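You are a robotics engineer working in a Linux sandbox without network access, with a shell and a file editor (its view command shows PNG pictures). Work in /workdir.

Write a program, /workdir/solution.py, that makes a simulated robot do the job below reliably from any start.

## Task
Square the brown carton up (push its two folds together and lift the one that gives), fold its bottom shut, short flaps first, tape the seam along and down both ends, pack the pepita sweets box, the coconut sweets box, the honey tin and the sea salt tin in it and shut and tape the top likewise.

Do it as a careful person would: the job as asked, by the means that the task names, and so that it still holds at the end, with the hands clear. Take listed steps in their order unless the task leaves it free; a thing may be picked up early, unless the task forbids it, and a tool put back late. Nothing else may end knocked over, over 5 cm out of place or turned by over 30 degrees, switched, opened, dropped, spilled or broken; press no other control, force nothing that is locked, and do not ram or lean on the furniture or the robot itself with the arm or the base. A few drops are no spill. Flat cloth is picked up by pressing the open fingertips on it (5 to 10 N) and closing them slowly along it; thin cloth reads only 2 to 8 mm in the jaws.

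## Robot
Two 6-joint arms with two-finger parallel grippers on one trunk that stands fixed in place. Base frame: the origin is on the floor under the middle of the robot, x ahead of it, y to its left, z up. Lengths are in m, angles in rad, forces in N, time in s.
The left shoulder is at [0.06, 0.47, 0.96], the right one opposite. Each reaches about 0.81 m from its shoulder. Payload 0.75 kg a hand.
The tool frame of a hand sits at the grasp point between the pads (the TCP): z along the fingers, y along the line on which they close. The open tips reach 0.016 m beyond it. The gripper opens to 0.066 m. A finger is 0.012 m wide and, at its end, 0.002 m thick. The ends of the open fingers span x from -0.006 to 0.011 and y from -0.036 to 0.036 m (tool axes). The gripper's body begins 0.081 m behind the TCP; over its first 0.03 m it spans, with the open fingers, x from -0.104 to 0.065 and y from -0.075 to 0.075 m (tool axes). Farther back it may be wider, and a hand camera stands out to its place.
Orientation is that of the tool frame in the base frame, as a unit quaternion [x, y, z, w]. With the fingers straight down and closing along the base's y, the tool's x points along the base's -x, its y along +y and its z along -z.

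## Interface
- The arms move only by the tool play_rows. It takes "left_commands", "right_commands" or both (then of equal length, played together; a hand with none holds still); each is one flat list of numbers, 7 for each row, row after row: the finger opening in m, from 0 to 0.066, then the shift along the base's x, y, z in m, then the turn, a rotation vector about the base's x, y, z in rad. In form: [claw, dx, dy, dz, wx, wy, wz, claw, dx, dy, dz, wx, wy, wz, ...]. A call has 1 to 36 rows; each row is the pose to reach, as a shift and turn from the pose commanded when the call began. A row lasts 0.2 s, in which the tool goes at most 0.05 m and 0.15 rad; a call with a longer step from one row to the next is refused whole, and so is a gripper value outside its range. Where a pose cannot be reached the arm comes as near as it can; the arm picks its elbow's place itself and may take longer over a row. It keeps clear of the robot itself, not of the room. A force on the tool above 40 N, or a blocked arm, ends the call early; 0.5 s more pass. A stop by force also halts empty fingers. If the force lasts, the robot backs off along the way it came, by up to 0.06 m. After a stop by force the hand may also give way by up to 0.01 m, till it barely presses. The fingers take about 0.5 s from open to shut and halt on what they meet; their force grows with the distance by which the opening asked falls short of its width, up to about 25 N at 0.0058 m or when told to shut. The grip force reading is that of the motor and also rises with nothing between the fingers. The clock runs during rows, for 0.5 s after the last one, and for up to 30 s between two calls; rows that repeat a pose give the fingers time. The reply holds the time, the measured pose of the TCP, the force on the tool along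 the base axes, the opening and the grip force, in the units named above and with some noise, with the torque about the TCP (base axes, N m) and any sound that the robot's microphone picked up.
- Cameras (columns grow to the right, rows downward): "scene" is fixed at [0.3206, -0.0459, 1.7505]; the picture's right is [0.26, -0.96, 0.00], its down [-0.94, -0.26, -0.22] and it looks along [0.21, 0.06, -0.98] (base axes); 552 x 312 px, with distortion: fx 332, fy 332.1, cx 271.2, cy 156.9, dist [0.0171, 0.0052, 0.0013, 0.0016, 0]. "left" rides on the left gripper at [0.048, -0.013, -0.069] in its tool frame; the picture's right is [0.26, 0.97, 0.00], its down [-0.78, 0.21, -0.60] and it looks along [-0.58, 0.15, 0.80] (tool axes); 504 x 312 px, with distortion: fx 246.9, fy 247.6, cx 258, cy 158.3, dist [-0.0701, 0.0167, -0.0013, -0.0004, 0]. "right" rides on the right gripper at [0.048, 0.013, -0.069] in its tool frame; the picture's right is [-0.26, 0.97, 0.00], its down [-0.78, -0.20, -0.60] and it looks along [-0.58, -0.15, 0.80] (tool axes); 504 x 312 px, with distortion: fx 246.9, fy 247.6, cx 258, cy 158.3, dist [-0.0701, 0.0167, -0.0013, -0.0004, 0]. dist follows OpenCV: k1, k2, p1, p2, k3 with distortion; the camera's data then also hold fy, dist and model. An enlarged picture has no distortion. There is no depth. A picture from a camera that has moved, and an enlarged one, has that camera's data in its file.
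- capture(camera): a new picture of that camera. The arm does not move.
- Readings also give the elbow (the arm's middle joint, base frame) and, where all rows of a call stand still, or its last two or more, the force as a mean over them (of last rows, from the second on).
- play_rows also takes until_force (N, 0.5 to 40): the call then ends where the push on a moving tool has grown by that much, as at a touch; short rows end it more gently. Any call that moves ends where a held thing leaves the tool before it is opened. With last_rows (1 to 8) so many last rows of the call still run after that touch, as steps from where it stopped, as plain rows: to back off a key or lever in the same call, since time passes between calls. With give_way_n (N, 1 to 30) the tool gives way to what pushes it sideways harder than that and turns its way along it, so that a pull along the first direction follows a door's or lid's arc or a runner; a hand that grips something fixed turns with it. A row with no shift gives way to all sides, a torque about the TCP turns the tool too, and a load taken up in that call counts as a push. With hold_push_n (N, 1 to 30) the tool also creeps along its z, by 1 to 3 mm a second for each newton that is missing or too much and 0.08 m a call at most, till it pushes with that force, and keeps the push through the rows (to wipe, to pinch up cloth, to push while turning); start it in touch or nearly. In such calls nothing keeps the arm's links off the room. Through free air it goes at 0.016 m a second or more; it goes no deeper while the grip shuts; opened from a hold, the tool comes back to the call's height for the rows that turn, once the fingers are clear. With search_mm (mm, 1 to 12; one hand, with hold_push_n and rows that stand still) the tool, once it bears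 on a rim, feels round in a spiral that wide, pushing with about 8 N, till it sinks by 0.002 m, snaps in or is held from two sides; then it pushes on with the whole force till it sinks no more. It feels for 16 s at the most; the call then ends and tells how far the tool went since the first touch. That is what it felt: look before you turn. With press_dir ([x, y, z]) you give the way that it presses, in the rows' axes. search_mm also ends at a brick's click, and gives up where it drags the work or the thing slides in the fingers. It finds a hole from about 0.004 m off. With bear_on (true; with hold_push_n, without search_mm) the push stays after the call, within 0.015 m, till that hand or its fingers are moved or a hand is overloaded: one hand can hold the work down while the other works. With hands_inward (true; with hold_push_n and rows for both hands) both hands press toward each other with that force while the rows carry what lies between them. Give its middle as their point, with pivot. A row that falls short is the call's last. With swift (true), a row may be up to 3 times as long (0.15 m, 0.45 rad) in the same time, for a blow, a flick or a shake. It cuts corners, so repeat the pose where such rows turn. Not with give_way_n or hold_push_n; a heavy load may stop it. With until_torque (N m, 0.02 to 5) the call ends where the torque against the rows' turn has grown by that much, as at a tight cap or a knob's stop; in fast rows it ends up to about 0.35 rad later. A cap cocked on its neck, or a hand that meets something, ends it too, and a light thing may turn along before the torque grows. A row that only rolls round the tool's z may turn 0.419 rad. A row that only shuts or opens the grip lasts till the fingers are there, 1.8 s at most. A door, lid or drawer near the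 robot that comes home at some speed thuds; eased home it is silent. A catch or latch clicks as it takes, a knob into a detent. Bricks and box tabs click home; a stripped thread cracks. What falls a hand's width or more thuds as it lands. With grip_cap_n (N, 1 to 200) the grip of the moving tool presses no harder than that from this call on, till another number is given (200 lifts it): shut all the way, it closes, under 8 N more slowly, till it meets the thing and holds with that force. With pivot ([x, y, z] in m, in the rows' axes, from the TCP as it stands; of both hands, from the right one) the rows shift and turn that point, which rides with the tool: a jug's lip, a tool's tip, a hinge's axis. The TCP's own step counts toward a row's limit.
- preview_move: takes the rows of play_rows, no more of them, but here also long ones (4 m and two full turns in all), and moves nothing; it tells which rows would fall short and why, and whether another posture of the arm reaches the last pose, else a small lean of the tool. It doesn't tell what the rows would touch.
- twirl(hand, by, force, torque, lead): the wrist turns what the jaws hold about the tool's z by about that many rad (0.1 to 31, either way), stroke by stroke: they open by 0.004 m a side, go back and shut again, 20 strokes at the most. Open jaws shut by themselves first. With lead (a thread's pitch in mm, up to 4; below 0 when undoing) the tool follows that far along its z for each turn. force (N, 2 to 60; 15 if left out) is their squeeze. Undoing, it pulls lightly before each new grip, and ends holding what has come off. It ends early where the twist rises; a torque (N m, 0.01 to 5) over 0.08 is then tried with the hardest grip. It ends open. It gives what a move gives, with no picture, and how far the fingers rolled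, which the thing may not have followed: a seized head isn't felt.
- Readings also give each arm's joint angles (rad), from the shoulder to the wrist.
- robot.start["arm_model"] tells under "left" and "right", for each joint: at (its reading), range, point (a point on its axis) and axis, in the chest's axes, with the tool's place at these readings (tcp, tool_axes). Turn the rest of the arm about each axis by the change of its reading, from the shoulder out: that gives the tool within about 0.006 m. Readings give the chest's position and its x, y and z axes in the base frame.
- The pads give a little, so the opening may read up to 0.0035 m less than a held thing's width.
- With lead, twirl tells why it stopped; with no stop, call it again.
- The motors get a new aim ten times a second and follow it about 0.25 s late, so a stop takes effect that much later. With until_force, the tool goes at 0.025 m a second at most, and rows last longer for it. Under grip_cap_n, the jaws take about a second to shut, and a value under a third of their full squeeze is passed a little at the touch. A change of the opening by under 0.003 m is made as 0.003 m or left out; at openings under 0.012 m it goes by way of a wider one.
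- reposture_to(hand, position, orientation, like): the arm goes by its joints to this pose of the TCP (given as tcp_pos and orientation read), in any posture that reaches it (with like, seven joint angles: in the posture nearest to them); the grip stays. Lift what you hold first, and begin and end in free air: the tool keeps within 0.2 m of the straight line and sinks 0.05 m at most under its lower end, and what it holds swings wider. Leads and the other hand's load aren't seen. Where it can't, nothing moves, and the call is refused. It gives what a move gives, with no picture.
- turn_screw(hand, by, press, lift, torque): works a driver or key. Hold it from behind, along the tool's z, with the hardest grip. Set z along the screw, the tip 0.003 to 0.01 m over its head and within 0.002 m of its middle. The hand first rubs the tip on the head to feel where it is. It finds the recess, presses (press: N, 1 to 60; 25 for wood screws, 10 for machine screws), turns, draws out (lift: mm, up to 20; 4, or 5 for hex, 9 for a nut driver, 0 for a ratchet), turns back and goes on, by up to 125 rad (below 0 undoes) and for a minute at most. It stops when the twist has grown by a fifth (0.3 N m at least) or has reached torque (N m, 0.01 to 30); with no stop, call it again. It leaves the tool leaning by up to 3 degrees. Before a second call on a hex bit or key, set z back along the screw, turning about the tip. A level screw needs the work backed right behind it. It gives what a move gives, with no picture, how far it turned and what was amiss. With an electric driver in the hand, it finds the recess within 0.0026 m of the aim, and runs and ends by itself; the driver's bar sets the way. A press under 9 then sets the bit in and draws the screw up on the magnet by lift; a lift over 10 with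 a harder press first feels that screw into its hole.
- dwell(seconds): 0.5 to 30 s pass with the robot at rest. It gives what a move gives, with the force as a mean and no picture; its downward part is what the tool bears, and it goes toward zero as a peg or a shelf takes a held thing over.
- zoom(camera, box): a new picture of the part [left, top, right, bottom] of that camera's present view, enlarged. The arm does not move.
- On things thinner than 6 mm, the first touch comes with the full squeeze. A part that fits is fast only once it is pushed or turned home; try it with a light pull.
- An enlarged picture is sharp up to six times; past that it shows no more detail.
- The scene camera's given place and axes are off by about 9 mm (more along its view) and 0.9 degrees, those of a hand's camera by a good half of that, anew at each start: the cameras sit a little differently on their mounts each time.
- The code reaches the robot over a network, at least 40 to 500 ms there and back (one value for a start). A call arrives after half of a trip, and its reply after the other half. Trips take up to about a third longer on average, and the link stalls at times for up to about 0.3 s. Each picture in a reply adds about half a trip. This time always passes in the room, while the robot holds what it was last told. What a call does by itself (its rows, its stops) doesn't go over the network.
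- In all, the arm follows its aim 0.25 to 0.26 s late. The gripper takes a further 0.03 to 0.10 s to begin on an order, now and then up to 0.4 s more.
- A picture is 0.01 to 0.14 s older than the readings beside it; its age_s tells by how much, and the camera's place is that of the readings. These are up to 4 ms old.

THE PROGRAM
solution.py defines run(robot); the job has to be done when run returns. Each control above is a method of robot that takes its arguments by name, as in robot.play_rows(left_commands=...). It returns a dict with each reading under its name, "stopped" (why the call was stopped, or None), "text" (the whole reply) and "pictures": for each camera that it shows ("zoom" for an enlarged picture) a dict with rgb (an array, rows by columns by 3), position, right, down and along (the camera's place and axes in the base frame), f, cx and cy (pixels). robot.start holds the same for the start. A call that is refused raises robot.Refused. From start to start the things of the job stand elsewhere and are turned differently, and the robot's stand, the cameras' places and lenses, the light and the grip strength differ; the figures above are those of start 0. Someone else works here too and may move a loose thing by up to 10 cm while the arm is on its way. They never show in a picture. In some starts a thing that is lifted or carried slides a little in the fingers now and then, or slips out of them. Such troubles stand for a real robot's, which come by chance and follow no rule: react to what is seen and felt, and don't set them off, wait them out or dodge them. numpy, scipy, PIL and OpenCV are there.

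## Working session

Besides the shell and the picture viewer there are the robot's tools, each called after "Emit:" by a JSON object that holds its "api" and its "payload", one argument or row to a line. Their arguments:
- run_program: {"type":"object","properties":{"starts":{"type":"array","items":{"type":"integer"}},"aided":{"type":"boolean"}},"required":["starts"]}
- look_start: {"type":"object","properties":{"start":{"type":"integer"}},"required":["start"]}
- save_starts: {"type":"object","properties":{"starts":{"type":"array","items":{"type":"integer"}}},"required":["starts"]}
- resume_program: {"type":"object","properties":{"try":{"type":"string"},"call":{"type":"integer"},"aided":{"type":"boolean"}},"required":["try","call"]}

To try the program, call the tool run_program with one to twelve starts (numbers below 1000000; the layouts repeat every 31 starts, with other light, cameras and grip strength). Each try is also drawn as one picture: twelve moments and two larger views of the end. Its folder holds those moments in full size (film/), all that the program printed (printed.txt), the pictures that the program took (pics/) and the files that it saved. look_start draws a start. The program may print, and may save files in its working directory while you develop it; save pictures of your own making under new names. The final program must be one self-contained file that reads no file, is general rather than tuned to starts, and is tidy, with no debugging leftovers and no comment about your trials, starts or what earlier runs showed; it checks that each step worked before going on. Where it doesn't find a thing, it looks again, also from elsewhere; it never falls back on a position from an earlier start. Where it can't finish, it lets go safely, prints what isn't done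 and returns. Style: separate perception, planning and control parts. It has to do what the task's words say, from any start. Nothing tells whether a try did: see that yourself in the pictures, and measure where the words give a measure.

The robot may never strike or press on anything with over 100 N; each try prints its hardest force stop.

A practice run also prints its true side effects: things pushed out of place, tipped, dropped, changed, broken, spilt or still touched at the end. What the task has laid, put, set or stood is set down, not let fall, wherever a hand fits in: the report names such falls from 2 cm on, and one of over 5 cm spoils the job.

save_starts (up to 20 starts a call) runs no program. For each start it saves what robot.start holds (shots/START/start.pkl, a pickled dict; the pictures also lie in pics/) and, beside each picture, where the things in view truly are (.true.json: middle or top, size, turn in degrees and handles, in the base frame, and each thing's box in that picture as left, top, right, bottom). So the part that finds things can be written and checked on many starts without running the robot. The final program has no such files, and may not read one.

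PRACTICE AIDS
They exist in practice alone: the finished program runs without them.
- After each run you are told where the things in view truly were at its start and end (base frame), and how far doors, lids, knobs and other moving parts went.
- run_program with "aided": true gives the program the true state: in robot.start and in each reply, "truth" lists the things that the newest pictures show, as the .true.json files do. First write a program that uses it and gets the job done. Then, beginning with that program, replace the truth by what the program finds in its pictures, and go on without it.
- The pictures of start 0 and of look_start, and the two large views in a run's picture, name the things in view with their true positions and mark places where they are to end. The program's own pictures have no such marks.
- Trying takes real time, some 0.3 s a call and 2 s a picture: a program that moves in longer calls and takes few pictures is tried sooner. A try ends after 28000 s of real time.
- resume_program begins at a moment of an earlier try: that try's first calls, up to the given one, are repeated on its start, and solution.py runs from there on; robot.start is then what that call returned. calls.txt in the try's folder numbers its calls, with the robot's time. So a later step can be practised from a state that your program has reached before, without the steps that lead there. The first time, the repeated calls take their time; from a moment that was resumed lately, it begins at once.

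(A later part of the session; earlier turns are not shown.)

```bash
cd /workdir; cat part/4_strokes.py
```

```text
# ======================================================================================================
# Planning: the hands' paths for each piece of work
# ======================================================================================================

def raised(pose, height):
    return shift(z=height) @ pose


def backed(pose, distance):
    return pose @ shift(z=-distance)


def joined(*paths):
    return np.concatenate([np.reshape(path, (-1, 4, 4)) for path in paths])


def hovering(path, height=0.05):
    return joined(raised(path[0], height), path)


def slid(start, end, count=13):
    """Poses from one to another that is shifted and turned about the upright."""
    part = np.linspace(0, 1, count)
    return at(part[:, None] * place_of(end - start)) @ spun(start, 0, 0, part * yaw_of(end @ inverse(start)))


def in_fold(side, hold, wall=0.0, tilt=0.0, gap=0.0):
    """A hand's closed tips in its fold, with the right wall lifted by `wall` and the lowest one by `tilt`."""
    (pitch, lean, along), (wall, tilt, gap) = hold, np.broadcast_arrays(np.radians(wall), np.radians(tilt), gap)
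    if side == 'left':
        return shift(along, gap, CARD + 0.205 * np.sin(tilt)) @ aimed(-90, pitch, -90) @ about_y(-lean)
    tips = shift(along, -0.2 * np.cos(tilt) - 0.14 * np.cos(wall) - gap, CARD + 0.005 * np.sin(tilt) + 0.14 * np.sin(wall))
    return tips @ aimed(90, pitch, 90) @ about_y(-lean)


# Steeper or more leaning hands would meet the fold's upper lip before their tips are in its groove.
FOLD_HOLDS = [(pitch, lean, along) for pitch, lean in ((50, 0), (48, 12), (48, -12), (54, 0), (47, 24), (52, 12))
              for along in (-0.02, -0.038)]
LIFTED = 78                # so far the right wall is lifted, which leaves room for the left hand
OVERBENT = 137             # so far the creases are bent for them to spring back to square


def opening_up(side, hold, flat):
    return hovering(flat @ in_fold(side, hold, (2, 2, 45, LIFTED), gap=(0.014, 0, 0, 0)), 0.03)


def overbending(side, holds, flat, bed):
    """A hand's path as the opened carton is brought to the bed, bent past square there and let go."""
    return joined(flat @ in_fold(side, holds[0], LIFTED, 25),
                  bed @ in_fold(side, holds[1], (LIFTED, LIFTED, LIFTED, 82, 87, 87),
                                (35, OVERBENT - LIFTED, 35, 18, 6, 6), (0, 0, 0, 0, 0, 0.012)))


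def squaring(side, holds, flat, bed):
    return joined(opening_up(side, holds[0], flat), overbending(side, holds, flat, bed))


def pressing_flat(lean):
    return shift(-0.02, -0.15, 2.8 * CARD) @ aimed(0, 90 - lean)


# From the flat carton's frame to that of the squared one, which lies with its bottom toward the robot.
LYING = shift(0, -0.1, HALF_WIDE + CARD / 2) @ about_y(-90) @ about_z(90)
ON_FLAPS, ON_BOTTOM = HALF_HIGH + FLAP, HALF_HIGH + CARD


def pinch(carton, flap, along, depth, lean, roll):
    """A hand that has a flap between its fingers, in the carton's frame."""
    hinge = at(moved(carton.shear, [place_of(HINGES[flap])])[0]) @ about_z(90 * flap - carton.skew * (1 - flap % 2))
    return hinge @ about_y(-carton.upper[flap]) @ shift(0, along, FLAP - depth) @ aimed(90, 90 - lean, roll)


PINCH_LEANS = (-20, 0.005), (-30, 0), (-40, -0.005), (-48, -0.015)


def standing_up(lying, standing):
    """The carton's poses as it is tipped up over its far edge while it is brought round to where it is to stand."""
    part = np.linspace(0, 1, 19)
    tip = 90 * np.minimum(part * 1.3, 1)
    yaw = wrapped(yaw_of(standing) - yaw_of(lying))
    middle = place_of(lying) + part[:, None] * place_of(standing - lying)
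    middle[:, 2] = (standing[2, 3] + ON_FLAPS * (np.sin(np.radians(tip)) - 1)
                    + (HALF_WIDE + CARD / 2) * np.cos(np.radians(tip)))
    return at(middle) @ about_z(yaw * part ** 2) @ at(-place_of(lying)) @ lying @ about_x(tip)


def on_flap(flap, angle, radius, along=0.0):
    """The point on a flap's outer face, as a pose with the carton's axes."""
    return at(place_of(HINGES[flap] @ about_y(-np.asarray(angle)) @ shift(0.003, along, radius)))


def against_flap(pose, flap, angle):
    return -(pose @ HINGES[flap] @ about_y(-angle))[:3, 0]


FINGER_TAPER = 0.445       # how fast a finger thickens from its tip

# A push on an upright flap's face would shove the light carton away, so the closed fingers' sloping side bears down
# on its edge. Each row: the flap's angle, where on it they bear, how far their tips jut beyond that, and their pitch.
NEAR_FOLD = ((0, 0.082, 0.02, 4), (0, FLAP, 0.02, 4), (28, FLAP, 0.016, 12), (42, FLAP, 0.016, 20),
             (58, FLAP, 0.016, 23), (75, FLAP, 0.016, 25), (92, FLAP, 0.016, 29))
LONG_FOLD = NEAR_FOLD[:3] + ((42, FLAP, 0.012, 22), (58, 0.059, 0, 32), (75, 0.051, 0, 34), (90, 0.047, 0, 36))
FAR_FOLD = ((0, 0.082, 0.02, 40), (0, FLAP, 0.02, 40), (28, FLAP, 0.02, 33), (42, FLAP, 0.02, 35),
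            (58, FLAP, 0.018, 44), (75, 0.054, 0, 54), (90, 0.052, 0, 64))
EDGE_PUSHES = 0, 4, 9, 7, 5, 5, 6


def folding(flap, rows, along, yaw, roll):
    angle, radius, beyond, pitch = np.transpose(rows)
    return hovering(on_flap(flap, angle, radius, along) @ aimed(yaw, pitch) @ shift(-FINGER_TAPER * beyond, 0, beyond)
                    @ about_z(roll), 0.03)


PRESSING = vec(24, 42, 58, 75, 93)       # the angles through which a flap that has sprung back is pressed down again


def pressing_near_short(yaw):
    radius, aside = np.interp(PRESSING, (24, 90), (0.054, 0.033)), np.interp(PRESSING, (58, 93), (0.012, -0.008))
    return hovering(on_flap(NEAR, PRESSING, radius, aside) @ aimed(yaw, 33, -90), 0.04)


def spanning_shorts(lean):
    """The right hand's far fingertip presses the far flap, and the back of its near finger lands on the near one."""
    hand = about_y(-np.interp(PRESSING, (24, 58), (lean, 16))) @ aimed(90, 85, 180)
    return hovering(on_flap(FAR, PRESSING, 0.059, -0.017) @ hand @ shift(y=-OPEN / 2), 0.04)


def holding_both_longs(yaw):
    """The left hand's open tips, one of which brings the left flap down while the other lands across the seam."""
    aside, ahead = OPEN / 2 * math.cos(math.radians(yaw)), -OPEN / 2 * math.sin(math.radians(yaw))
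    tip = on_flap(LEFT, np.minimum(PRESSING, 90), HALF_WIDE - aside, 0.057 - ahead)
    return hovering(tip @ aimed(yaw, 43) @ shift(y=-OPEN / 2))


def beside_seam(yaw):
    return hovering([shift(0, 0.05, HALF_HIGH + 0.003) @ aimed(yaw, 32)], 0.025)


# The hand on the tape gun's handle, in the gun's frame.
ON_HANDLE = shift(-0.045, -0.018, -0.018) @ aimed(0, 90)
GUN_MASS, GUN_BALANCE = 0.5, moved(inverse(ON_HANDLE), [(0.02, -0.005, 0)])[0]
CARRIED_GUN = tuple((*moved(inverse(ON_HANDLE), [(x, y, 0)])[0], radius) for x, y, radius in (
    (0.038, 0.0095, 0.054), (0.135, -0.04, 0.024), (0.1, -0.03, 0.03), (-0.1, -0.018, 0.017), (-0.14, -0.018, 0.017)))


def hoisting(gun):
    """The lying tape gun's poses as it is rolled upright on its roller's end, so that it cannot droop."""
    roll = np.linspace(0, 90, 16)
    turns = about_x(roll) @ about_z(-np.interp(roll, (0, 40, 90), (0, 45, 70)))
    foot = ROLLER @ shift(z=-GUN_HALF_THICK)
    lift = ROLLER_RADIUS * length(turns[:, :2, 2]) + np.interp(roll, (60, 90), (0, 0.04))
    return gun @ foot @ shift(z=lift) @ turns @ inverse(foot)


def roller_at(x, z, pitch):
    """The tape gun's pose in the carton's frame, its roller at x along the seam and z over the shut face."""
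    return shift(x, 0, z + HALF_HIGH + 0.003) @ about_y(pitch) @ about_x(90) @ inverse(ROLLER)


# The legs of the tape gun's stroke: the roller's places as for roller_at, and its push along x and z.
TAPE_STROKE = {'before': ([(0.138, -0.06, 80)], (0, 0)),
               'onto': ([(0.112, -0.06, 80)], (-4, 0)),
               'up': ([(0.112, 0.004, 80)], (-4, 2)),
               'round': ([(0.108, 0.014, 78), (0.09, 0.016, 72)], (-2, 0)),
               'bear': ([(0.08, 0.01, 68)], (-2, -6)),
               'over': ([(0.03, 0.008, 60)], (-2, -7)),
               'along': ([(-0.04, 0.008, 48), (-0.1, 0.008, 36)], (-2, -6)),
               'beyond': ([(-0.115, 0.005, 36), (-0.118, -0.01, 36)], (0, -2)),
               'against': ([(-0.112, -0.015, 36)], (4, -2)),
               'down': ([(-0.112, -0.06, 36)], (4, -2)),
               'cut': ([(-0.115, -0.062, 66)], (4, -2)),
               'off': ([(-0.14, -0.06, 60), (-0.14, 0.05, 55)], (0, 0))}


def taping(*legs):
    return roller_at(*np.transpose([place for leg in legs for place in TAPE_STROKE[leg][0]])) @ ON_HANDLE


def carrying_gun(spot, carton_pose):
    """The hand's way from over the spot where the tape gun is hoisted to the stroke's start, and back from its end."""
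    over = raised(hoisting(spot)[-1], 0.02)
    beside = carton_pose @ shift(y=-0.15)
    return (joined(over, beside @ roller_at(0.135, -0.05, 75)) @ ON_HANDLE,
            joined(beside @ roller_at(-0.04, 0.05, 62), over) @ ON_HANDLE)


BALANCE = -0.011           # the height of the half shut carton's centre of mass


def pivoting(yaw, pitch):
    """The left hand's closed tips, which come to the left wall for the carton to turn on."""
    return hovering(shift(0, HALF_WIDE + vec(0.025, 0.002), BALANCE) @ aimed(yaw, pitch))


def driving(pitch):
    """The right hand's open tips, which come to the right wall to turn the carton."""
    return hovering(shift(0, -HALF_WIDE - vec(0.025, 0.002), BALANCE) @ aimed(90, pitch, 180))


def turning_over(side, path, start, end, sense):
    """A hand's way on from the end of its path at the wall: up, half a turn, down and off again."""
    hand = shift(z=-BALANCE) @ path[-1]
    first, last = start @ shift(z=BALANCE), end @ shift(z=-BALANCE - 0.002)
    frames = joined([raised(first, 0.06)] * 7, raised(last, 0.035), last, last, raised(last, 0.05))
    hands = np.array([hand] * len(frames))
    if side == 'right':
        hands[:7] = at(place_of(hand)) @ aimed(90, 0, 180 + sense * np.linspace(0, 180, 7))
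        hands[7:] = hand @ about_z(180)
    hands[-2:, 1, 3] = path[0][1, 3]
    return frames @ hands


class Stroke(NamedTuple):
    """A piece of work for one hand, with the paths in the carton's frame that would do it, the best first."""

    side: str
    opening: float
    paths: list
    carried: tuple = ()


SEALING = {
    'tape the seam': Stroke('right', 0.023, [taping(*TAPE_STROKE)], CARRIED_GUN),
    'fold the far flap': Stroke('right', 0, [folding(FAR, FAR_FOLD, (yaw - 5) / 700, yaw, 90) for yaw in (5, 15)]),
    'fold the near flap': Stroke('left', 0, [folding(NEAR, NEAR_FOLD, 0.008, yaw, -90) for yaw in (-10, -18, -26)]),
    'press the near flap': Stroke('left', 0, [pressing_near_short(yaw) for yaw in (-10, -18, -26)]),
    'hold the short flaps': Stroke('right', OPEN, [spanning_shorts(lean) for lean in (16, 26)]),
    'fold the left flap': Stroke('left', 0, [folding(LEFT, LONG_FOLD, -0.04, yaw, -90) for yaw in (-90, -75, -62, -52)]),
    'fold the right flap': Stroke('right', 0, [folding(RIGHT, LONG_FOLD, 0.035, yaw, 90) for yaw in (90, 75)]),
    'hold the flaps': Stroke('left', OPEN, [holding_both_longs(yaw) for yaw in (-20, -32, -45)]),
    'hold the carton': Stroke('left', 0, [beside_seam(yaw) for yaw in (-85, -70, -55)]),
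}
STROKES = {
    **SEALING,
    'bear the carton': Stroke('left', 0, [pivoting(yaw, pitch) for pitch in (14, 22, 30) for yaw in (-90, -75, -60)]),
    'turn the carton': Stroke('right', OPEN, [driving(pitch) for pitch in (12, 20, 28)]),
}
```

```bash
cd /workdir; cat part/7_job.py
```

```text
# ======================================================================================================
# The job
# ======================================================================================================

class Job:
    def __init__(self, robot):
        self.rig = Rig(robot)
        self.planner = Planner(self.rig.arms)
        self.lookout = Lookout(self.rig, self.planner)
        self.left, self.right = self.rig.arms.values()
        self.plans = self.carton = self.gun_home = None

    def approach(self, side, path, opening, touching=('carton',)):
        """Bring a hand to the start of a path, in a posture from which it can follow all of it."""
        ease, q = self.planner.rated(side, path, opening, touching)
        if ease < -0.3:
            raise Setback(f'the {side} hand has no room or reach')
        self.rig.arms[side].opening = opening
        self.lookout.go(side, q)

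    def grasp(self, side, name, path, opening, width, force=200, clear=0.06):
        """Close a hand on a thing of about this width at the start of the path along which it is to go."""
        self.approach(side, joined(backed(path[0], clear), path), opening, [name])
        self.rig.move(side, backed(path[0], 0.8 * clear))
        self.rig.settle(side)
        self.lookout.confirm(name, [side])
        self.rig.move(side, path[0], 0.06)
        self.rig.grip(side, 0, force)
        if abs(self.rig.arms[side].width + 0.002 - width) > 0.005:
            raise Setback(f'the {side} hand has missed the {name}')

    def let_go(self, side, opening, clear=0.06):
        self.rig.grip(side, opening)
        self.rig.move(side, backed(self.rig.arms[side].goal, clear))

    def squeeze(self, paths, force, speed=0.05):
        """Lead both hands along their paths while they push toward each other. Gives their distance."""
        toward = unit(place_of(joined(paths['right'])[-1] - joined(paths['left'])[-1]))
        self.rig.follow(paths, speed, {'left': force * toward, 'right': -force * toward})
        return length(place_of(self.left.pose - self.right.pose))

    def look_around(self):
        self.lookout.survey()
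        self.plans = Plans(self.planner, self.lookout.table_z, self.lookout.table_front)
        self.gun_home = self.lookout.poses['tape gun']

    def find_gun(self):
        return self.lookout.find('tape gun', TAPE_GUN, ['right'], range(-50, 51, 10), 0.17)

    def slide_gun(self, gun, spot):
        path = slid(gun, spot) @ ON_HANDLE
        self.grasp('right', 'tape gun', path, 0.05, 0.024)
        self.rig.move('right', path)
        self.let_go('right', 0.05)
        self.lookout.note('tape gun', TAPE_GUN, spot)

    def make_room(self):
        gun = self.find_gun()
        self.slide_gun(gun, self.plans.gun_aside(gun))

    def feel_table(self, poses):
        """How much higher than expected each hand, with its closed tips, finds the table under its pose."""
        level = self.lookout.table_z + 0.0012
        down = {side: raised(pose, level - 0.002 - pose[2, 3]) for side, pose in poses.items()}
        self.rig.follow(down, 0.05)
        self.rig.follow(down, pushes=dict.fromkeys(poses, -5 * Z))
        return {side: self.rig.arms[side].pose[2, 3] - level for side in poses}

    def square_up(self, attempt=0):
        flat = self.lookout.find('carton', FLAT_CARTON, SIDES, range(-45, 46, 6), 0.2)
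        drag = self.plans.dragging_flat(flat)
        if drag is not None:
            self.approach('right', hovering(drag), OPEN)
            self.rig.move('right', drag[0], 0.06)
            self.rig.move('right', drag[0], push=-6 * Z)
            self.rig.move('right', drag, 0.06, -6 * Z)
            self.rig.move('right', raised(drag[-1], 0.05))
            self.lookout.note('carton', FLAT_CARTON, drag[-1] @ inverse(drag[0]) @ flat)
            flat = self.lookout.find('carton', FLAT_CARTON, SIDES, range(-45, 46, 6), 0.2)
        bed, holds = self.plans.squaring(flat, self.plans.work_pose(ON_FLAPS))
        for side in SIDES:
            self.approach(side, squaring(side, holds[side], flat, bed), 0)
        self.lookout.confirm('carton', [])
        mark('folds')
        lifts = self.feel_table({side: flat @ in_fold(side, holds[side][0], gap=0.014) for side in SIDES})
        lifts['right'] += (0, -0.0015, 0.0015)[attempt % 3]

        def folds(wall, gap=0.0):
            return {side: raised(flat @ in_fold(side, holds[side][0], wall, gap=gap), lifts[side]) for side in SIDES}

        for gap in (0.009, 0.005):
            self.rig.follow(folds(2, gap), 0.03)
            self.rig.settle(*SIDES, tolerance=0.0007)
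        misses = dict.fromkeys(SIDES, 0.0)
        for _ in range(3):
            self.rig.follow({side: raised(path, -misses[side]) for side, path in folds(2, (0.005, -0.001)).items()}, 0.02)
            errors = {side: self.rig.arms[side].pose[2, 3] - pose[2, 3] for side, pose in folds(2).items()}
            print('seat', [round(float(e * 1e3), 1) for e in errors.values()], end=' ')
            if max(map(abs, errors.values())) < 0.0008:
                break
            misses = {side: misses[side] + 0.8 * errors[side] for side in SIDES}
        span = self.squeeze({side: raised(path, -misses[side]) for side, path in folds([2, 2, 2, 2.5]).items()}, 12)
        self.squeeze(folds(15), 12, 0.025)
        gain = span - self.squeeze(folds(30), 8)
        state('30 %.4f %.4f' % (span, gain))
        if not 0.004 < gain < 0.022:
            self.squeeze(folds([15, 3]), 8)
            self.squeeze(folds(2, 0.01), 0)
            raise Setback('the fold has not given')
        self.squeeze(folds([40, 50]), 4)
        self.squeeze(folds([60, 70, LIFTED]), 4)
        paths = {side: overbending(side, holds[side], flat, bed) for side in SIDES}
        for i, force in enumerate((4, 4, 4, 2, 1, 0, 0)):
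            self.squeeze({side: raised(paths[side][i], lifts[side]) for side in SIDES}, force, 0.07)
            if i == 2:
                self.rig.wait(12)
        self.rig.follow({side: backed(arm.goal, 0.04) for side, arm in self.rig.arms.items()})
        self.lookout.note('carton', Carton(bed @ LYING).shape, bed @ LYING)
        self.carton = self.lookout.find_carton(Carton(bed @ LYING))

    def stand_up(self):
        standing = self.plans.work_pose(ON_FLAPS)
        path = self.plans.stand_up(self.carton, standing)
        self.grasp('right', 'carton', path, 0.04, CARD, clear=0.045)
        self.rig.move('right', path, 0.08)
        state('up')
        self.let_go('right', 0.03, 0.045)
        self.lookout.note('carton', Carton(standing).shape, standing)
        self.carton = self.lookout.find_carton(Carton(standing))

    def begin(self, name):
        """Bring the hand that does a stroke over its start. Gives the rest of its path."""
        side, opening = STROKES[name][:2]
        path = self.carton.pose @ self.plans.stroke(name, self.carton.pose)
        self.approach(side, path, opening)
        self.rig.settle(side)
        return path[1:]

    def fold(self, poses, pushes, exactly=False):
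        """Lead hands that push on flaps to their next poses."""
        self.rig.follow(poses, 0.05, pushes)
        if exactly:
            self.rig.settle(*poses, tolerance=0.0025)
        if any(self.rig.arms[side].pose[2, 3] > pose[2, 3] + 0.016 for side, pose in poses.items()):
            raise Setback('a flap has jammed')

    def bear_down(self, side, path, forces):
        for pose, force in zip(path, forces):
            self.fold({side: pose}, {side: -force * Z})

    def note_flaps(self, angles):
        self.carton = self.carton._replace(upper=tuple(angles.get(*item) for item in enumerate(self.carton.upper)))
        self.lookout.note('carton', self.carton.shape, self.carton.pose)

    def fold_short(self, flap, name):
        side, path = STROKES[name].side, self.begin(name)
        self.lookout.confirm('carton', [])
        self.bear_down(side, path, EDGE_PUSHES)
        self.rig.move(side, raised(path[:2:-1], vec(0.003, 0.01, 0.02, 0.05)))
        self.note_flaps({flap: 48})
        self.carton = self.lookout.find_carton(self.carton, radius=0.05)
        compare('creased'); mark('creased')
        if self.carton.upper[flap] < 30:
            raise Setback(f'could not {name}')

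    def shut_flaps(self):
        for flap, name in ((FAR, 'fold the far flap'), (NEAR, 'fold the near flap')):
            if self.carton.upper[flap] < 30:
                self.fold_short(flap, name)
        near, far = self.begin('press the near flap'), self.begin('hold the short flaps')
        self.lookout.confirm('carton', ['right'])
        for angle, force, left, right in zip(PRESSING, (0, 0, 2, 4, 4.5), near, far):
            self.fold({'left': left, 'right': right}, {side: force * against_flap(self.carton.pose, flap, angle)
                                                       for side, flap in zip(SIDES, (NEAR, FAR))}, angle > 60)
        self.note_flaps({NEAR: 95, FAR: 95})
        self.bear_down('right', far[-1:], [7])
        self.rig.move('left', backed(near[-1], 0.06))
        self.rig.settle('right', tolerance=0.003)
        left = self.begin('fold the left flap')
        self.bear_down('left', left, EDGE_PUSHES)
        state('locked')
        self.rig.follow({'left': left[-1], 'right': backed(far[-1], 0.12)}, pushes={'left': -9 * Z})
        self.note_flaps({LEFT: 90})
        self.bear_down('right', self.begin('fold the right flap'), EDGE_PUSHES[:-1] + (10,))
        self.rig.move('left', raised(left[:2:-1], vec(0.003, 0.01, 0.02, 0.04)))
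        self.note_flaps({LEFT: 40, RIGHT: 90})
        mark('retake')
        self.bear_down('left', self.begin('hold the flaps'), (0, 1, 3, 4, 15))
        self.note_flaps({LEFT: 90})
        self.rig.move('right', raised(self.right.goal, 0.07))
        state('held')

    def tape_seam(self, last=False):
        self.carton = self.lookout.find_carton(self.carton, ['right'], 0.03)
        compare('before tape')
        pose, gun = self.carton.pose, self.find_gun()
        spot = self.plans.hoisting_spot(gun, pose)
        sliding, rising = slid(gun, spot) @ ON_HANDLE, hoisting(spot) @ ON_HANDLE
        there, back = carrying_gun(spot, pose)
        self.grasp('right', 'tape gun', joined(sliding, rising, there, pose @ taping(*TAPE_STROKE), back), 0.05, 0.024)
        self.lookout.forget('tape gun')
        self.rig.move('right', sliding)
        self.bear_gun(0.4, rising[:11])
        self.bear_gun(1, joined(rising[11:], there, pose @ taping('before')))
        self.rig.settle('right')
        state('hoisted %.4f' % self.right.width); mark('hoisted')
        for leg, (_, (push_x, push_z)) in list(TAPE_STROKE.items())[1:]:
            self.rig.sounds = ''
            self.rig.move('right', pose @ taping(leg), 0.04, pose[:3, :3] @ vec(push_x, 0, push_z))
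            print(leg, self.rig.sounds, self.right.force.round(), (place_of(self.right.pose - self.right.goal) * 1e3).round(), end='; ')
            if leg in ('onto', 'over', 'along', 'down', 'cut'):
                self.rig.view('right')
            if leg == 'over':
                self.rig.move('left', raised(self.left.goal, 0.04))
                hold = self.begin('hold the carton')
                self.rig.move('left', hold, 0.05)
                self.rig.move('left', hold, push=-12 * Z)
                state('anchored'); mark('anchored')
        self.rig.move('left', raised(self.left.goal, 0.06))
        self.bear_gun(1, joined(back, rising[:10:-1]))
        self.bear_gun(0.4, rising[10:0:-1])
        self.bear_gun(0, rising[0])
        end = self.gun_home if last else gun
        self.rig.move('right', slid(spot, end) @ ON_HANDLE)
        self.let_go('right', 0.05)
        self.lookout.note('tape gun', TAPE_GUN, end)
        self.carton = self.lookout.find_carton(self.carton)

    def bear_gun(self, share, path):
        """Move the right hand while it bears this share of the tape gun's weight."""
        self.right.load, self.right.carried = [(6, share * GUN_MASS, GUN_BALANCE)], CARRIED_GUN if share else ()
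        self.rig.move('right', path, 0.08)

    def turn_over(self):
        end, paths = self.plans.turning(self.carton.pose)
        for side, opening in zip(SIDES, (0, OPEN)):
            self.approach(side, joined(*paths[side]), opening)
        self.rig.follow({side: paths[side][0][1] for side in SIDES})
        self.rig.settle(*SIDES)
        self.lookout.confirm('carton', [])
        self.rig.follow({side: paths[side][0][2] for side in SIDES}, 0.04)
        self.squeeze({side: paths[side][0][[2, 2]] for side in SIDES}, 7)
        state('squeezed')
        self.squeeze({side: paths[side][1][:8] for side in SIDES}, 7, 0.07)
        state('turned')
        self.squeeze({side: paths[side][1][8] for side in SIDES}, 7, 0.04)
        self.rig.follow({side: paths[side][1][9] for side in SIDES}, 0.05)
        self.rig.follow({side: paths[side][1][10] for side in SIDES})
        self.carton = Carton(end, lower=(90,) * 4)
        self.note_flaps({})
        self.carton = self.lookout.find_carton(self.carton)

    def run(self):
        for step in (self.look_around, self.make_room, self.square_up, self.stand_up, self.shut_flaps, self.tape_seam,
                     self.turn_over):
            step()
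            mark(step.__name__)
            compare(step.__name__)


def run(robot):
    Job(robot).run()
```

```bash
cd /workdir; cat part/0_geometry.py part/2_shapes.py
```

```text
"""Square up a flat carton, tape its bottom shut, pack four things in it and tape its top shut.

The file has five parts: geometry and the robot's model, perception, planning, control and the job.
Lengths are in m, forces in N, joint angles in rad and all other angles in degrees. A pose is a
4 x 4 matrix in the base frame, a path is an array of poses, and a hand's pose is that of the point
between its fingertips.
"""
import itertools
import math
from typing import NamedTuple

import cv2
import numpy as np
from scipy import sparse
from scipy.sparse.csgraph import dijkstra
from scipy.spatial.transform import Rotation

# ======================================================================================================
# Geometry and the robot's model
# ======================================================================================================

X, Y, Z = np.eye(3)


def vec(*values):
    return np.array(values, float)


def length(v):
    return np.linalg.norm(v, axis=-1)


def unit(v):
    return v / (length(v)[..., None] + 1e-12)


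def wrapped(angle, period=360):
    return (angle + period / 2) % period - period / 2


def shift(x=0.0, y=0.0, z=0.0):
    pose = np.zeros(np.broadcast(x, y, z).shape + (4, 4)) + np.eye(4)
    pose[..., 0, 3], pose[..., 1, 3], pose[..., 2, 3] = x, y, z
    return pose


def at(point):
    return shift(*np.moveaxis(np.asarray(point, float), -1, 0))


def _about(i, j, angle):
    pose = np.zeros(np.shape(angle) + (4, 4)) + np.eye(4)
    cos, sin = np.cos(np.radians(angle)), np.sin(np.radians(angle))
    pose[..., i, i], pose[..., j, j], pose[..., j, i], pose[..., i, j] = cos, cos, sin, -sin
    return pose


def about_x(angle):
    return _about(1, 2, angle)


def about_y(angle):
    return _about(2, 0, angle)


def about_z(angle):
    return _about(0, 1, angle)


def turned(rotation_vector):
    pose = np.zeros(np.shape(rotation_vector)[:-1] + (4, 4)) + np.eye(4)
    pose[..., :3, :3] = Rotation.from_rotvec(rotation_vector).as_matrix()
    return pose


def place_of(pose):
    return pose[..., :3, 3]


def turn_of(pose):
    return Rotation.from_matrix(pose[..., :3, :3]).as_rotvec()


def yaw_of(pose):
    return math.degrees(math.atan2(pose[1, 0], pose[0, 0]))


def inverse(pose):
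    return np.linalg.inv(pose)


def moved(pose, points):
    """The points (n x 3) as each of the poses places them."""
    return np.asarray(points) @ np.swapaxes(pose[..., :3, :3], -1, -2) + pose[..., None, :3, 3]


def aimed(azimuth, pitch, roll=0.0):
    """A hand that points to the azimuth and down by the pitch; unrolled, its camera is underneath."""
    return about_z(azimuth) @ about_y(90 + np.asarray(pitch)) @ about_z(roll)


def filled_in(paths, step, turn):
    """Paths of equal length with poses put in, so that no step is over `step` m or `turn` degrees."""
    paths = [np.asarray(path) for path in paths]
    shifts = [np.diff(place_of(path), axis=0) for path in paths]
    turns = [turn_of(path[1:] @ inverse(path[:-1])) for path in paths]
    counts = np.maximum(length(np.array(shifts)) / step, np.degrees(length(np.array(turns))) / turn)
    counts = np.maximum(np.ceil(counts.max(axis=0) - 1e-6), 1).astype(int)
    leg = np.repeat(np.arange(len(counts)), counts)
    part = np.concatenate([np.arange(1, n + 1) / n for n in counts])[:, None]
    result = []
    for path, along, around in zip(paths, shifts, turns):
        poses = turned(around[leg] * part) @ path[leg]
        poses[:, :3, 3] = place_of(path[leg]) + along[leg] * part
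        result.append(np.concatenate([path[:1], poses]))
    return result


OPEN = 0.066
FINGERTIPS = shift(0.002, 0, 0.016)
JOINT_LOW = vec(-3.054, -1.815, 0.35, -3.054, -1.833, -3.054)
JOINT_HIGH = vec(3.054, 1.222, 2.9, 3.054, 2.199, 3.054)
JOINT_GIVE = vec(14, 2.6, 2.85, 12.4, 7.3, 10) * 1e-3      # rad per N m
JOINT_DRAG = vec(5, 10.3, 7, 3.2, 2.5, 5) * 1e-3           # rad by which friction holds a joint back
LINK_MASSES = ((1, 0.8, (0.042, 0, 0.21)), (2, 0.75, (0, 0, 0.18)), (6, 0.8, (-0.02, 0, -0.121)))


class Kinematics:
    """One arm's geometry, with the errors of its mount and of its joints' zeros."""

    UPPER_ARM = shift(0.0595, 0, 0.3)
    FOREARM = shift(0, 0, 0.3)
    HAND = shift(0, 0, 0.1998) @ FINGERTIPS

    def __init__(self, side, errors=np.zeros(12)):
        self.mirror = -1.0 if side == 'left' else 1.0
        self.signs = vec(self.mirror, 1, 1, self.mirror, 1, self.mirror)
        self.zeros = errors[:6]
        self.mount = at(vec(0.06, -0.47 * self.mirror, 0.96) + errors[6:9]) @ turned(errors[9:12])

    def links(self, q):
        """The poses of the six joints and of the hand."""
        a = np.moveaxis(np.degrees((q + self.zeros) * self.signs), -1, 0)
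        steps = (self.mount @ about_z(a[0]), about_y(a[1]), self.UPPER_ARM @ about_y(a[2]),
                 self.FOREARM @ about_z(a[3]), about_y(a[4]), about_z(a[5]), self.HAND)
        return list(itertools.accumulate(steps, np.matmul))

    def hand(self, q):
        return self.links(q)[6]

    def postures(self, hand):
        """The two sets of joint angles that reach each pose; not numbers where it is out of reach."""
        wrist = inverse(self.mount) @ hand @ inverse(self.HAND)
        x, y, z = np.moveaxis(place_of(wrist), -1, 0)
        upper, fore, kink = math.hypot(0.0595, 0.3), 0.3, math.atan2(0.0595, 0.3)
        cos = (x * x + y * y + z * z - upper ** 2 - fore ** 2) / (2 * upper * fore)
        bend = np.arccos(np.where(np.abs(cos) <= 1, cos, np.nan))
        waist = np.arctan2(y, x)
        lean = np.arctan2(np.hypot(x, y), z) - np.arctan2(fore * np.sin(bend), upper + fore * cos)
        rest = about_y(-np.degrees(lean + bend)) @ about_z(-np.degrees(waist)) @ wrist
        both = [np.stack([waist, lean - kink, bend + kink,
                          np.arctan2(k * rest[..., 1, 2], k * rest[..., 0, 2]),
                          k * np.arccos(np.clip(rest[..., 2, 2], -1, 1)),
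                          np.arctan2(k * rest[..., 2, 1], -k * rest[..., 2, 0])], -1) for k in (1, -1)]
        return np.array(both) * self.signs - self.zeros

    def torques(self, links, link, point, force):
        """What a force at a point of one link does to the joints."""
        joints = np.stack(links[:6], -3)
        axes = np.stack([joints[..., i, :3, k] for i, k in enumerate((2, 1, 1, 2, 1, 2))], -2)
        levers = moved(links[link], [point]) - place_of(joints)
        moments = np.cross(levers, np.asarray(force)[..., None, :])
        return (moments * axes).sum(-1) * self.signs * (np.arange(6) <= link)

    def balls(self, q, opening, carried=()):
        """Centres and radii of balls that cover the arm, and what it carries, at each posture."""
        fingers = [(x, side * (opening / 2 + y), z, r) for side in (-1, 1) for x, y, z, r in (
            (0, 0.002, -0.006, 0.006), (-0.001, 0.005, -0.021, 0.010),
            (-0.002, 0.009, -0.043, 0.017), (-0.002, 0.01, -0.071, 0.025))]
        rail = [(-0.017, y, -0.101, 0.027) for y in (-0.055, -0.02, 0.02, 0.055)]
        body = [(-0.057, 0, -0.136, 0.03), (-0.092, 0, -0.131, 0.032), (0.046, 0.013 * self.mirror, -0.086, 0.02),
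                (0, 0, -0.14, 0.04), (0, 0, -0.18, 0.04), (0, 0, -0.216, 0.042)]
        upper_arm = [(0, 0, z, 0.055) for z in (0.05, 0.13, 0.21, 0.29)]
        forearm = [(0, 0, 0, 0.06)] + [(0, 0, z, 0.042) for z in (0.07, 0.13, 0.19, 0.25)]
        links = self.links(q)
        groups = [(links[1], np.array(upper_arm)), (links[2], np.array(forearm)),
                  (links[6], np.array(fingers + rail + body + list(carried)))]
        return (np.concatenate([moved(pose, group[:, :3]) for pose, group in groups], -2),
                np.concatenate([group[:, 3] for _, group in groups]))


# ======================================================================================================
# Perception: the things' shapes, and finding them in pictures
# ======================================================================================================

class Solid:
    """A convex prism of one colour. A shape is a list of solids, each with its pose."""

    def __init__(self, outline, low, high, colour=None):
        self.colour = colour
        ring = np.c_[outline, np.zeros(len(outline))]
        ahead = np.roll(ring, -1, 0)
        sides = unit(np.cross(ahead - ring, Z))
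        self.normals = np.vstack([sides, Z, -Z])
        self.reaches = np.r_[(sides * ring).sum(1), high, -low]
        self.corners = np.vstack([ring + low * Z, ring + high * Z])
        edges = [(a + z * Z, b + z * Z, side, cap) for z, cap in ((low, -Z), (high, Z))
                 for a, b, side in zip(ring, ahead, sides)]
        edges += zip(ring + low * Z, ring + high * Z, sides, np.roll(sides, 1, 0))
        spacing = length(np.ptp(self.corners, axis=0)) / 50 + 0.004
        self.edges = np.array([(a + (b - a) * part, unit(b - a), one, other) for a, b, one, other in edges
                               for part in np.linspace(0, 1, int(length(b - a) / spacing) + 3)[1:-1]])
        middle = ring.mean(0)
        rim = np.vstack([ring, (ring + ahead) / 2])[::max(1, len(ring) // 4)] - middle
        self.top = np.vstack([middle + rim * part + high * Z for part in (0.45, 0.85)])

    def entry(self, pose, eye, points):
        """At what part of its length each ray from the eye to a point enters the solid; infinite if never."""
        start, rays = moved(inverse(pose), [eye])[0], (points - eye) @ inverse(pose)[:3, :3].T
        rates = rays @ self.normals.T + 1e-12
        parts = (self.reaches - self.normals @ start) / rates
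        enter, leave = np.where(rates < 0, parts, 0).max(1), np.where(rates > 0, parts, np.inf).min(1)
        return np.where(enter < leave, enter, np.inf)


def block(half_x, half_y, low, high, colour=None):
    return Solid([(half_x, half_y), (-half_x, half_y), (-half_x, -half_y), (half_x, -half_y)], low, high, colour)


def cylinder(radius, low, high, colour):
    angles = np.radians(np.arange(0, 360, 15))
    return Solid(1.004 * radius * np.c_[np.cos(angles), np.sin(angles)], low, high, colour)


def placed(shape, pose):
    return [(solid, pose @ own) for solid, own in shape]


def upright(x, y, z, yaw):
    return shift(x, y, z) @ about_z(yaw)


def spotted(shape, poses, views):
    """For each of many poses, how well the tops of the shape's solids have their colours there."""
    votes, counts = np.zeros(len(poses)), np.zeros(len(poses))
    for solid, own in shape:
        cells, cell = np.unique(np.round(moved(poses @ own, solid.top) / 0.004).astype(int) @ [1, 1024, 1024 ** 2],
                                return_inverse=True)
        points = (((cells[:, None] + 512 * 1025) // [1, 1024, 1024 ** 2]) % 1024 - [512, 512, 0]) * 0.004
        seen = np.array([view.sees(points) for view in views])
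        pixels = [np.clip(np.round(view.pixels(points)), 0, view.size - 1).astype(int).T for view in views]
        match = np.array([view.colour(solid.colour)[v, u] for view, (u, v) in zip(views, pixels)])
        votes += (seen * match).sum(0)[cell].reshape(len(poses), -1).mean(1)
        counts += seen.sum(0)[cell].reshape(len(poses), -1).mean(1)
    return votes / (counts + 0.25 * len(shape))


STEPS = np.linspace(-1, 1, 61)


def edge_evidence(shape, view, reach):
    """Look across each visible edge of the shape, as far as `reach`, for a step in the picture.

    Gives the edge points' numbers, the directions looked along and how edge-like the picture is at STEPS.
    """
    owner = np.concatenate([[i] * len(solid.edges) for i, (solid, _) in enumerate(shape)])
    points = np.vstack([moved(pose, solid.edges[:, 0]) for solid, pose in shape])
    tangent, one, other = np.vstack([solid.edges[:, 1:] @ pose[:3, :3].T for solid, pose in shape]).swapaxes(0, 1)
    rays = unit(points - view.eye)
    fronts = ((one * rays).sum(1) < 0).astype(int) + ((other * rays).sum(1) < 0)
    across = unit(np.cross(tangent, rays))
    across *= np.sign((across * (one + other)).sum(1))[:, None]
    entries = np.array([solid.entry(pose, view.eye, points + 0.0008 * across) for solid, pose in shape])
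    entries[owner, np.arange(len(owner))] = np.inf
    used = np.flatnonzero(((fronts == 1) | (fronts == 2) & ((one * other).sum(1) < 0.5)) & (entries.min(0) > 0.997)
                          & view.sees(points) & (np.abs((tangent * rays).sum(1)) < 0.95))
    if not len(used):
        return used, np.zeros((0, 3)), np.zeros((0, len(STEPS)))
    colours = np.array([solid.colour for solid, _ in shape])
    backed = (np.isfinite(entries) & (colours[:, None] == colours[owner])).any(0) | (fronts == 2)
    line = points[used, None] + across[used, None] * reach * STEPS[:, None]
    pixels = view.pixels(line)
    out = unit(pixels[:, -1:] - pixels[:, :1])
    rises = sum(sampled(view.smooth, pixels + out + k * out[..., ::-1] * [1, -1]) ** 0.5
                - sampled(view.smooth, pixels - out + k * out[..., ::-1] * [1, -1]) ** 0.5 for k in (-2, 0, 2))
    contrast = (length(rises) / 3) ** 2
    inside, outside = np.zeros((2,) + contrast.shape)
    for colour in set(colours[owner[used]]):
        rows = colours[owner[used]] == colour
        inside[rows], outside[rows] = (sampled(view.colour(colour), (pixels + k * out)[rows]) for k in (-2.5, 2.5))
    likely = np.where(backed[used, None], 0.5 * np.maximum(inside, outside), (0.05 + inside) * (1 - 0.8 * outside))
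    likely *= view.sees(line[:, ::10].reshape(-1, 3)).reshape(len(used), -1)[:, (np.arange(len(STEPS)) + 5) // 10]
    peak = cv2.dilate(contrast, np.ones((1, 1 + 2 * round(0.045 / reach))))
    return used, across[used], likely * contrast / (peak + 0.035 ** 2)


def fitted(model, guess, spread, views, reaches=(0.024, 0.012, 0.006)):
    """Adjust the numbers of model(numbers), a shape, till its edges lie on those in the pictures.

    Gives the numbers, their doubts, and for each solid the sum of its edges' evidence and their count.
    """
    def edge_points(values):
        return np.vstack([moved(pose, solid.edges[:, 0]) for solid, pose in model(values)])

    guess, spread = vec(*guess), vec(*spread)
    scaled = np.zeros(len(guess))
    for reach in reaches:
        numbers = guess + scaled * spread
        shape, points = model(numbers), edge_points(numbers)
        rates = np.stack([edge_points(numbers + step) - points for step in np.diag(spread) * 1e-3], -1) * 1e3
        used, across, evidence = map(np.concatenate, zip(*(edge_evidence(shape, view, reach) for view in views)))
        rates = np.einsum('ni,nik->nk', across, rates[used]) / reach
        change = np.zeros(len(guess))
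        for width in np.geomspace(0.45, 0.17, 10):
            now = rates @ change
            near = evidence * np.exp(-0.5 * ((STEPS - now[:, None]) / width) ** 2)
            mass = near.sum(1)
            weights = mass / (mass + 0.02 / reach) / (4 * width) ** 2
            firmness = (rates.T * weights) @ rates + np.eye(len(guess))
            change = np.linalg.solve(firmness, rates.T @ (weights * (near @ STEPS) / (mass + 1e-9)) - scaled)
        scaled = scaled + change
    owner = np.concatenate([[i] * len(solid.edges) for i, (solid, _) in enumerate(shape)])[used]
    support = np.c_[np.bincount(owner, near.max(1, initial=0), len(shape)), np.bincount(owner, None, len(shape))]
    return guess + scaled * spread, spread * np.sqrt(np.diag(np.linalg.inv(firmness))), support


def located(shape, views, around, radius, yaws, step=0.01, height_doubt=1e-4):
    """Search for an upright thing near a point. Gives its pose and how well it matches, from 0 to 1."""
    offsets = np.arange(-round(radius / step), round(radius / step) + 1) * step
    tries = np.array(list(itertools.product(offsets, offsets, [0], yaws))) + np.r_[around, 0]
    votes = spotted(shape, upright(*tries.T), views)
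    found, enough = [], 0.75 * votes.max()
    while not found or len(found) < 4 and votes.max() > enough:
        start = tries[votes.argmax()]
        votes[length((tries - start) / [0.03, 0.03, 1, 35]) < 1] = 0
        numbers, _, support = fitted(lambda values: placed(shape, upright(*values)), start,
                                     (0.015, 0.015, height_doubt, 12 if len(yaws) > 1 else 0.01), views)
        edges = support[:, 0].sum() / (support[:, 1].sum() + 10)
        found.append((upright(*numbers), math.sqrt(edges * spotted(shape, upright(*numbers)[None], views)[0])))
    return max(found, key=lambda pose_and_match: pose_and_match[1])


# The carton's frame lies at its middle: x along the seam, y across it, z toward the end that is worked on.
HALF_LONG, HALF_WIDE, HALF_HIGH, CARD, FLAP = 0.102, 0.072, 0.0505, 0.0035, 0.07
FAR, LEFT, NEAR, RIGHT = range(4)
HINGES = [about_z(90 * i) @ (shift(HALF_WIDE, 0, HALF_HIGH) if i % 2 else shift(HALF_LONG, 0, HALF_HIGH - CARD))
          for i in range(4)]
WALLS = [block(CARD / 2, HALF_WIDE - 0.001, 2 * (CARD - HALF_HIGH), 0, 'card'),
         block(CARD / 2, HALF_LONG - 0.001, -2 * HALF_HIGH, 0, 'card')]
FLAPS = [block(CARD / 2, half - 0.0045, 0, FLAP, 'card') for half in (HALF_WIDE, HALF_LONG)]


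class Carton(NamedTuple):
    """The opened carton: its pose, how far the flaps of its two ends are folded in, and how far it is off square."""

    pose: np.ndarray
    upper: tuple = (0, 0, 0, 0)
    lower: tuple = (0, 0, 0, 0)
    skew: float = 0.0

    @property
    def shear(self):
        shear = np.eye(4)
        shear[:2, 1] = math.sin(math.radians(self.skew)), math.cos(math.radians(self.skew))
        return shear

    @property
    def shape(self):
        ends = (np.eye(4), self.upper), (about_x(180), self.lower)
        flaps = [(FLAPS[i % 2], end @ HINGES[i] @ about_y(-angles[i])) for end, angles in ends for i in range(4)]
        return placed(flaps + [(WALLS[i % 2], HINGES[i]) for i in range(4)], self.shear)


def spun(pose, dx, dy, yaw):
    """The pose shifted level and turned about the upright through its own origin."""
    return at(place_of(pose)) @ upright(dx, dy, 0, yaw) @ at(-place_of(pose)) @ pose


def measured_carton(expected, views, radius, table_front):
    """Fit the carton's place, turn, skew and upper flaps. Gives it and how well it matches, from 0 to 1."""
    def carton(values):
        return Carton(spun(expected.pose, *values[:3]), tuple(values[4:]), expected.lower, values[3])

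    def model(values):
        return placed(carton(values).shape, carton(values).pose)

    offsets = np.linspace(-radius, radius, 17)
    tries = np.array(list(itertools.product(offsets, offsets, np.linspace(-400, 400, 9) * radius)))
    tries = tries[expected.pose[0, 3] + tries[:, 0] > table_front]
    votes = spotted(expected.shape, spun(expected.pose, *tries.T), views)
    found = []
    for start in (np.zeros(3), tries[votes.argmax()]):
        values = np.r_[start, expected.skew, expected.upper]
        for reaches in ((0.035, 0.024), (0.024, 0.012, 0.006)):
            values, _, support = fitted(model, np.r_[values[:4], expected.upper], (0.02, 0.02, 10, 3) + (8,) * 4,
                                        views, reaches)
        found.append((carton(values), support[:, 0].sum() / (support[:, 1].sum() + 20)))
    return max(found, key=lambda carton_and_match: carton_and_match[1])


# The flat carton's frame lies on the table under its left fold, with x along the fold.
FLAT_WIDTH = 0.34
FLAT_CARTON = [(block(HALF_HIGH + FLAP, FLAT_WIDTH / 2, 0, 0.0075, 'card'),
                about_x(-0.9) @ shift(y=-FLAT_WIDTH / 2))]

# The tape gun's frame lies in its middle plane, with x along the handle and z along the roller.
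GUN_HALF_THICK, ROLLER_RADIUS = 0.029, 0.012
ROLLER = shift(0.1415, -0.0505)
TAPE_GUN = [(cylinder(0.036, 0.02, 0.026, 'red'), shift(0.038, 0.0095)),
            (block(0.0645, 0.0115, -0.0115, 0.0115, 'red'), shift(-0.0875, -0.018)),
            (cylinder(ROLLER_RADIUS, -0.026, 0.026, 'black'), ROLLER),
            (cylinder(0.053, -0.024, 0.024, 'tape'), shift(0.038, 0.0095))]

BOARD_HEIGHT = 0.008
BOARD = [(block(0.105, 0.1, 0, BOARD_HEIGHT, 'card'), np.eye(4))]
GOODS = {'pepita sweets box': block(0.0425, 0.024, 0, 0.03, 'lime'),
         'coconut sweets box': block(0.0375, 0.025, 0, 0.04, 'pink'),
         'honey tin': cylinder(0.027, 0, 0.042, 'yellow'),
         'sea salt tin': cylinder(0.027, 0, 0.042, 'blue')}


def yaws_of(name):
    return [0] if name.endswith('tin') else range(0, 180, 15)


NOMINAL_TABLE_Z = 0.73
PLATFORM = block(0.29, 0.7, 0.81, 0.833), shift(-0.11)


def table_extent(views, height):
    """The x of the table's front edge and the y of its right and left edges."""
    xs, ys = np.arange(0.15, 0.9, 0.005), np.arange(-1.05, 0.75, 0.01)
    points = np.stack(np.broadcast_arrays(xs[:, None], ys, height), -1)
    seen = [view.sees(points.reshape(-1, 3)).reshape(len(xs), -1)
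            & (sampled(view.smooth, view.pixels(points)).min(2) < 0.9) for view in views]
    votes = sum(mask * sampled(view.colour('table'), view.pixels(points)) for view, mask in zip(views, seen))
    top = cv2.morphologyEx((votes > 0.5 * sum(seen)).astype(np.uint8), cv2.MORPH_OPEN, np.ones((5, 3)))
    _, labels, stats, _ = cv2.connectedComponentsWithStats(top)
    if len(stats) < 2:
        raise Setback('the table is not to be seen')
    top = labels == 1 + stats[1:, cv2.CC_STAT_AREA].argmax()
    across = ys[top.sum(0) > 0.25 * top.sum(0).max()]
    return xs[top.sum(1) > 0.25 * top.sum(1).max()][0], across[0], across[-1]


def leaflet_extent(marks, table_point):
    """A box round the leaflet that leans back behind the work: its corners and its pose."""
    offsets = marks - table_point
    marks = marks[(offsets > (0.1, -0.45, 0.06)).all(1) & (offsets < (0.5, 0.45, 0.35)).all(1)]
    if len(marks) < 20:
        return [(0.17, -0.3, 0), (0.5, 0.3, 0.3)], at(table_point)
    terms, weights = np.c_[np.ones(len(marks)), marks[:, 2] - table_point[2]], np.ones(len(marks))
    for _ in range(6):
        foot, lean = np.linalg.lstsq(terms * weights[:, None], marks[:, 0] * weights, rcond=None)[0]
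        weights = 1 / (1 + ((terms @ (foot, lean) - marks[:, 0]) / 0.015) ** 2)
    right, left = np.percentile(marks[weights > 0.3, 1], (2, 98))
    pose = shift(foot, 0, table_point[2]) @ about_y(math.degrees(math.atan(lean)))
    return [(-0.005, right - 0.04, 0), (0.2, left + 0.04, 0.33)], pose
```

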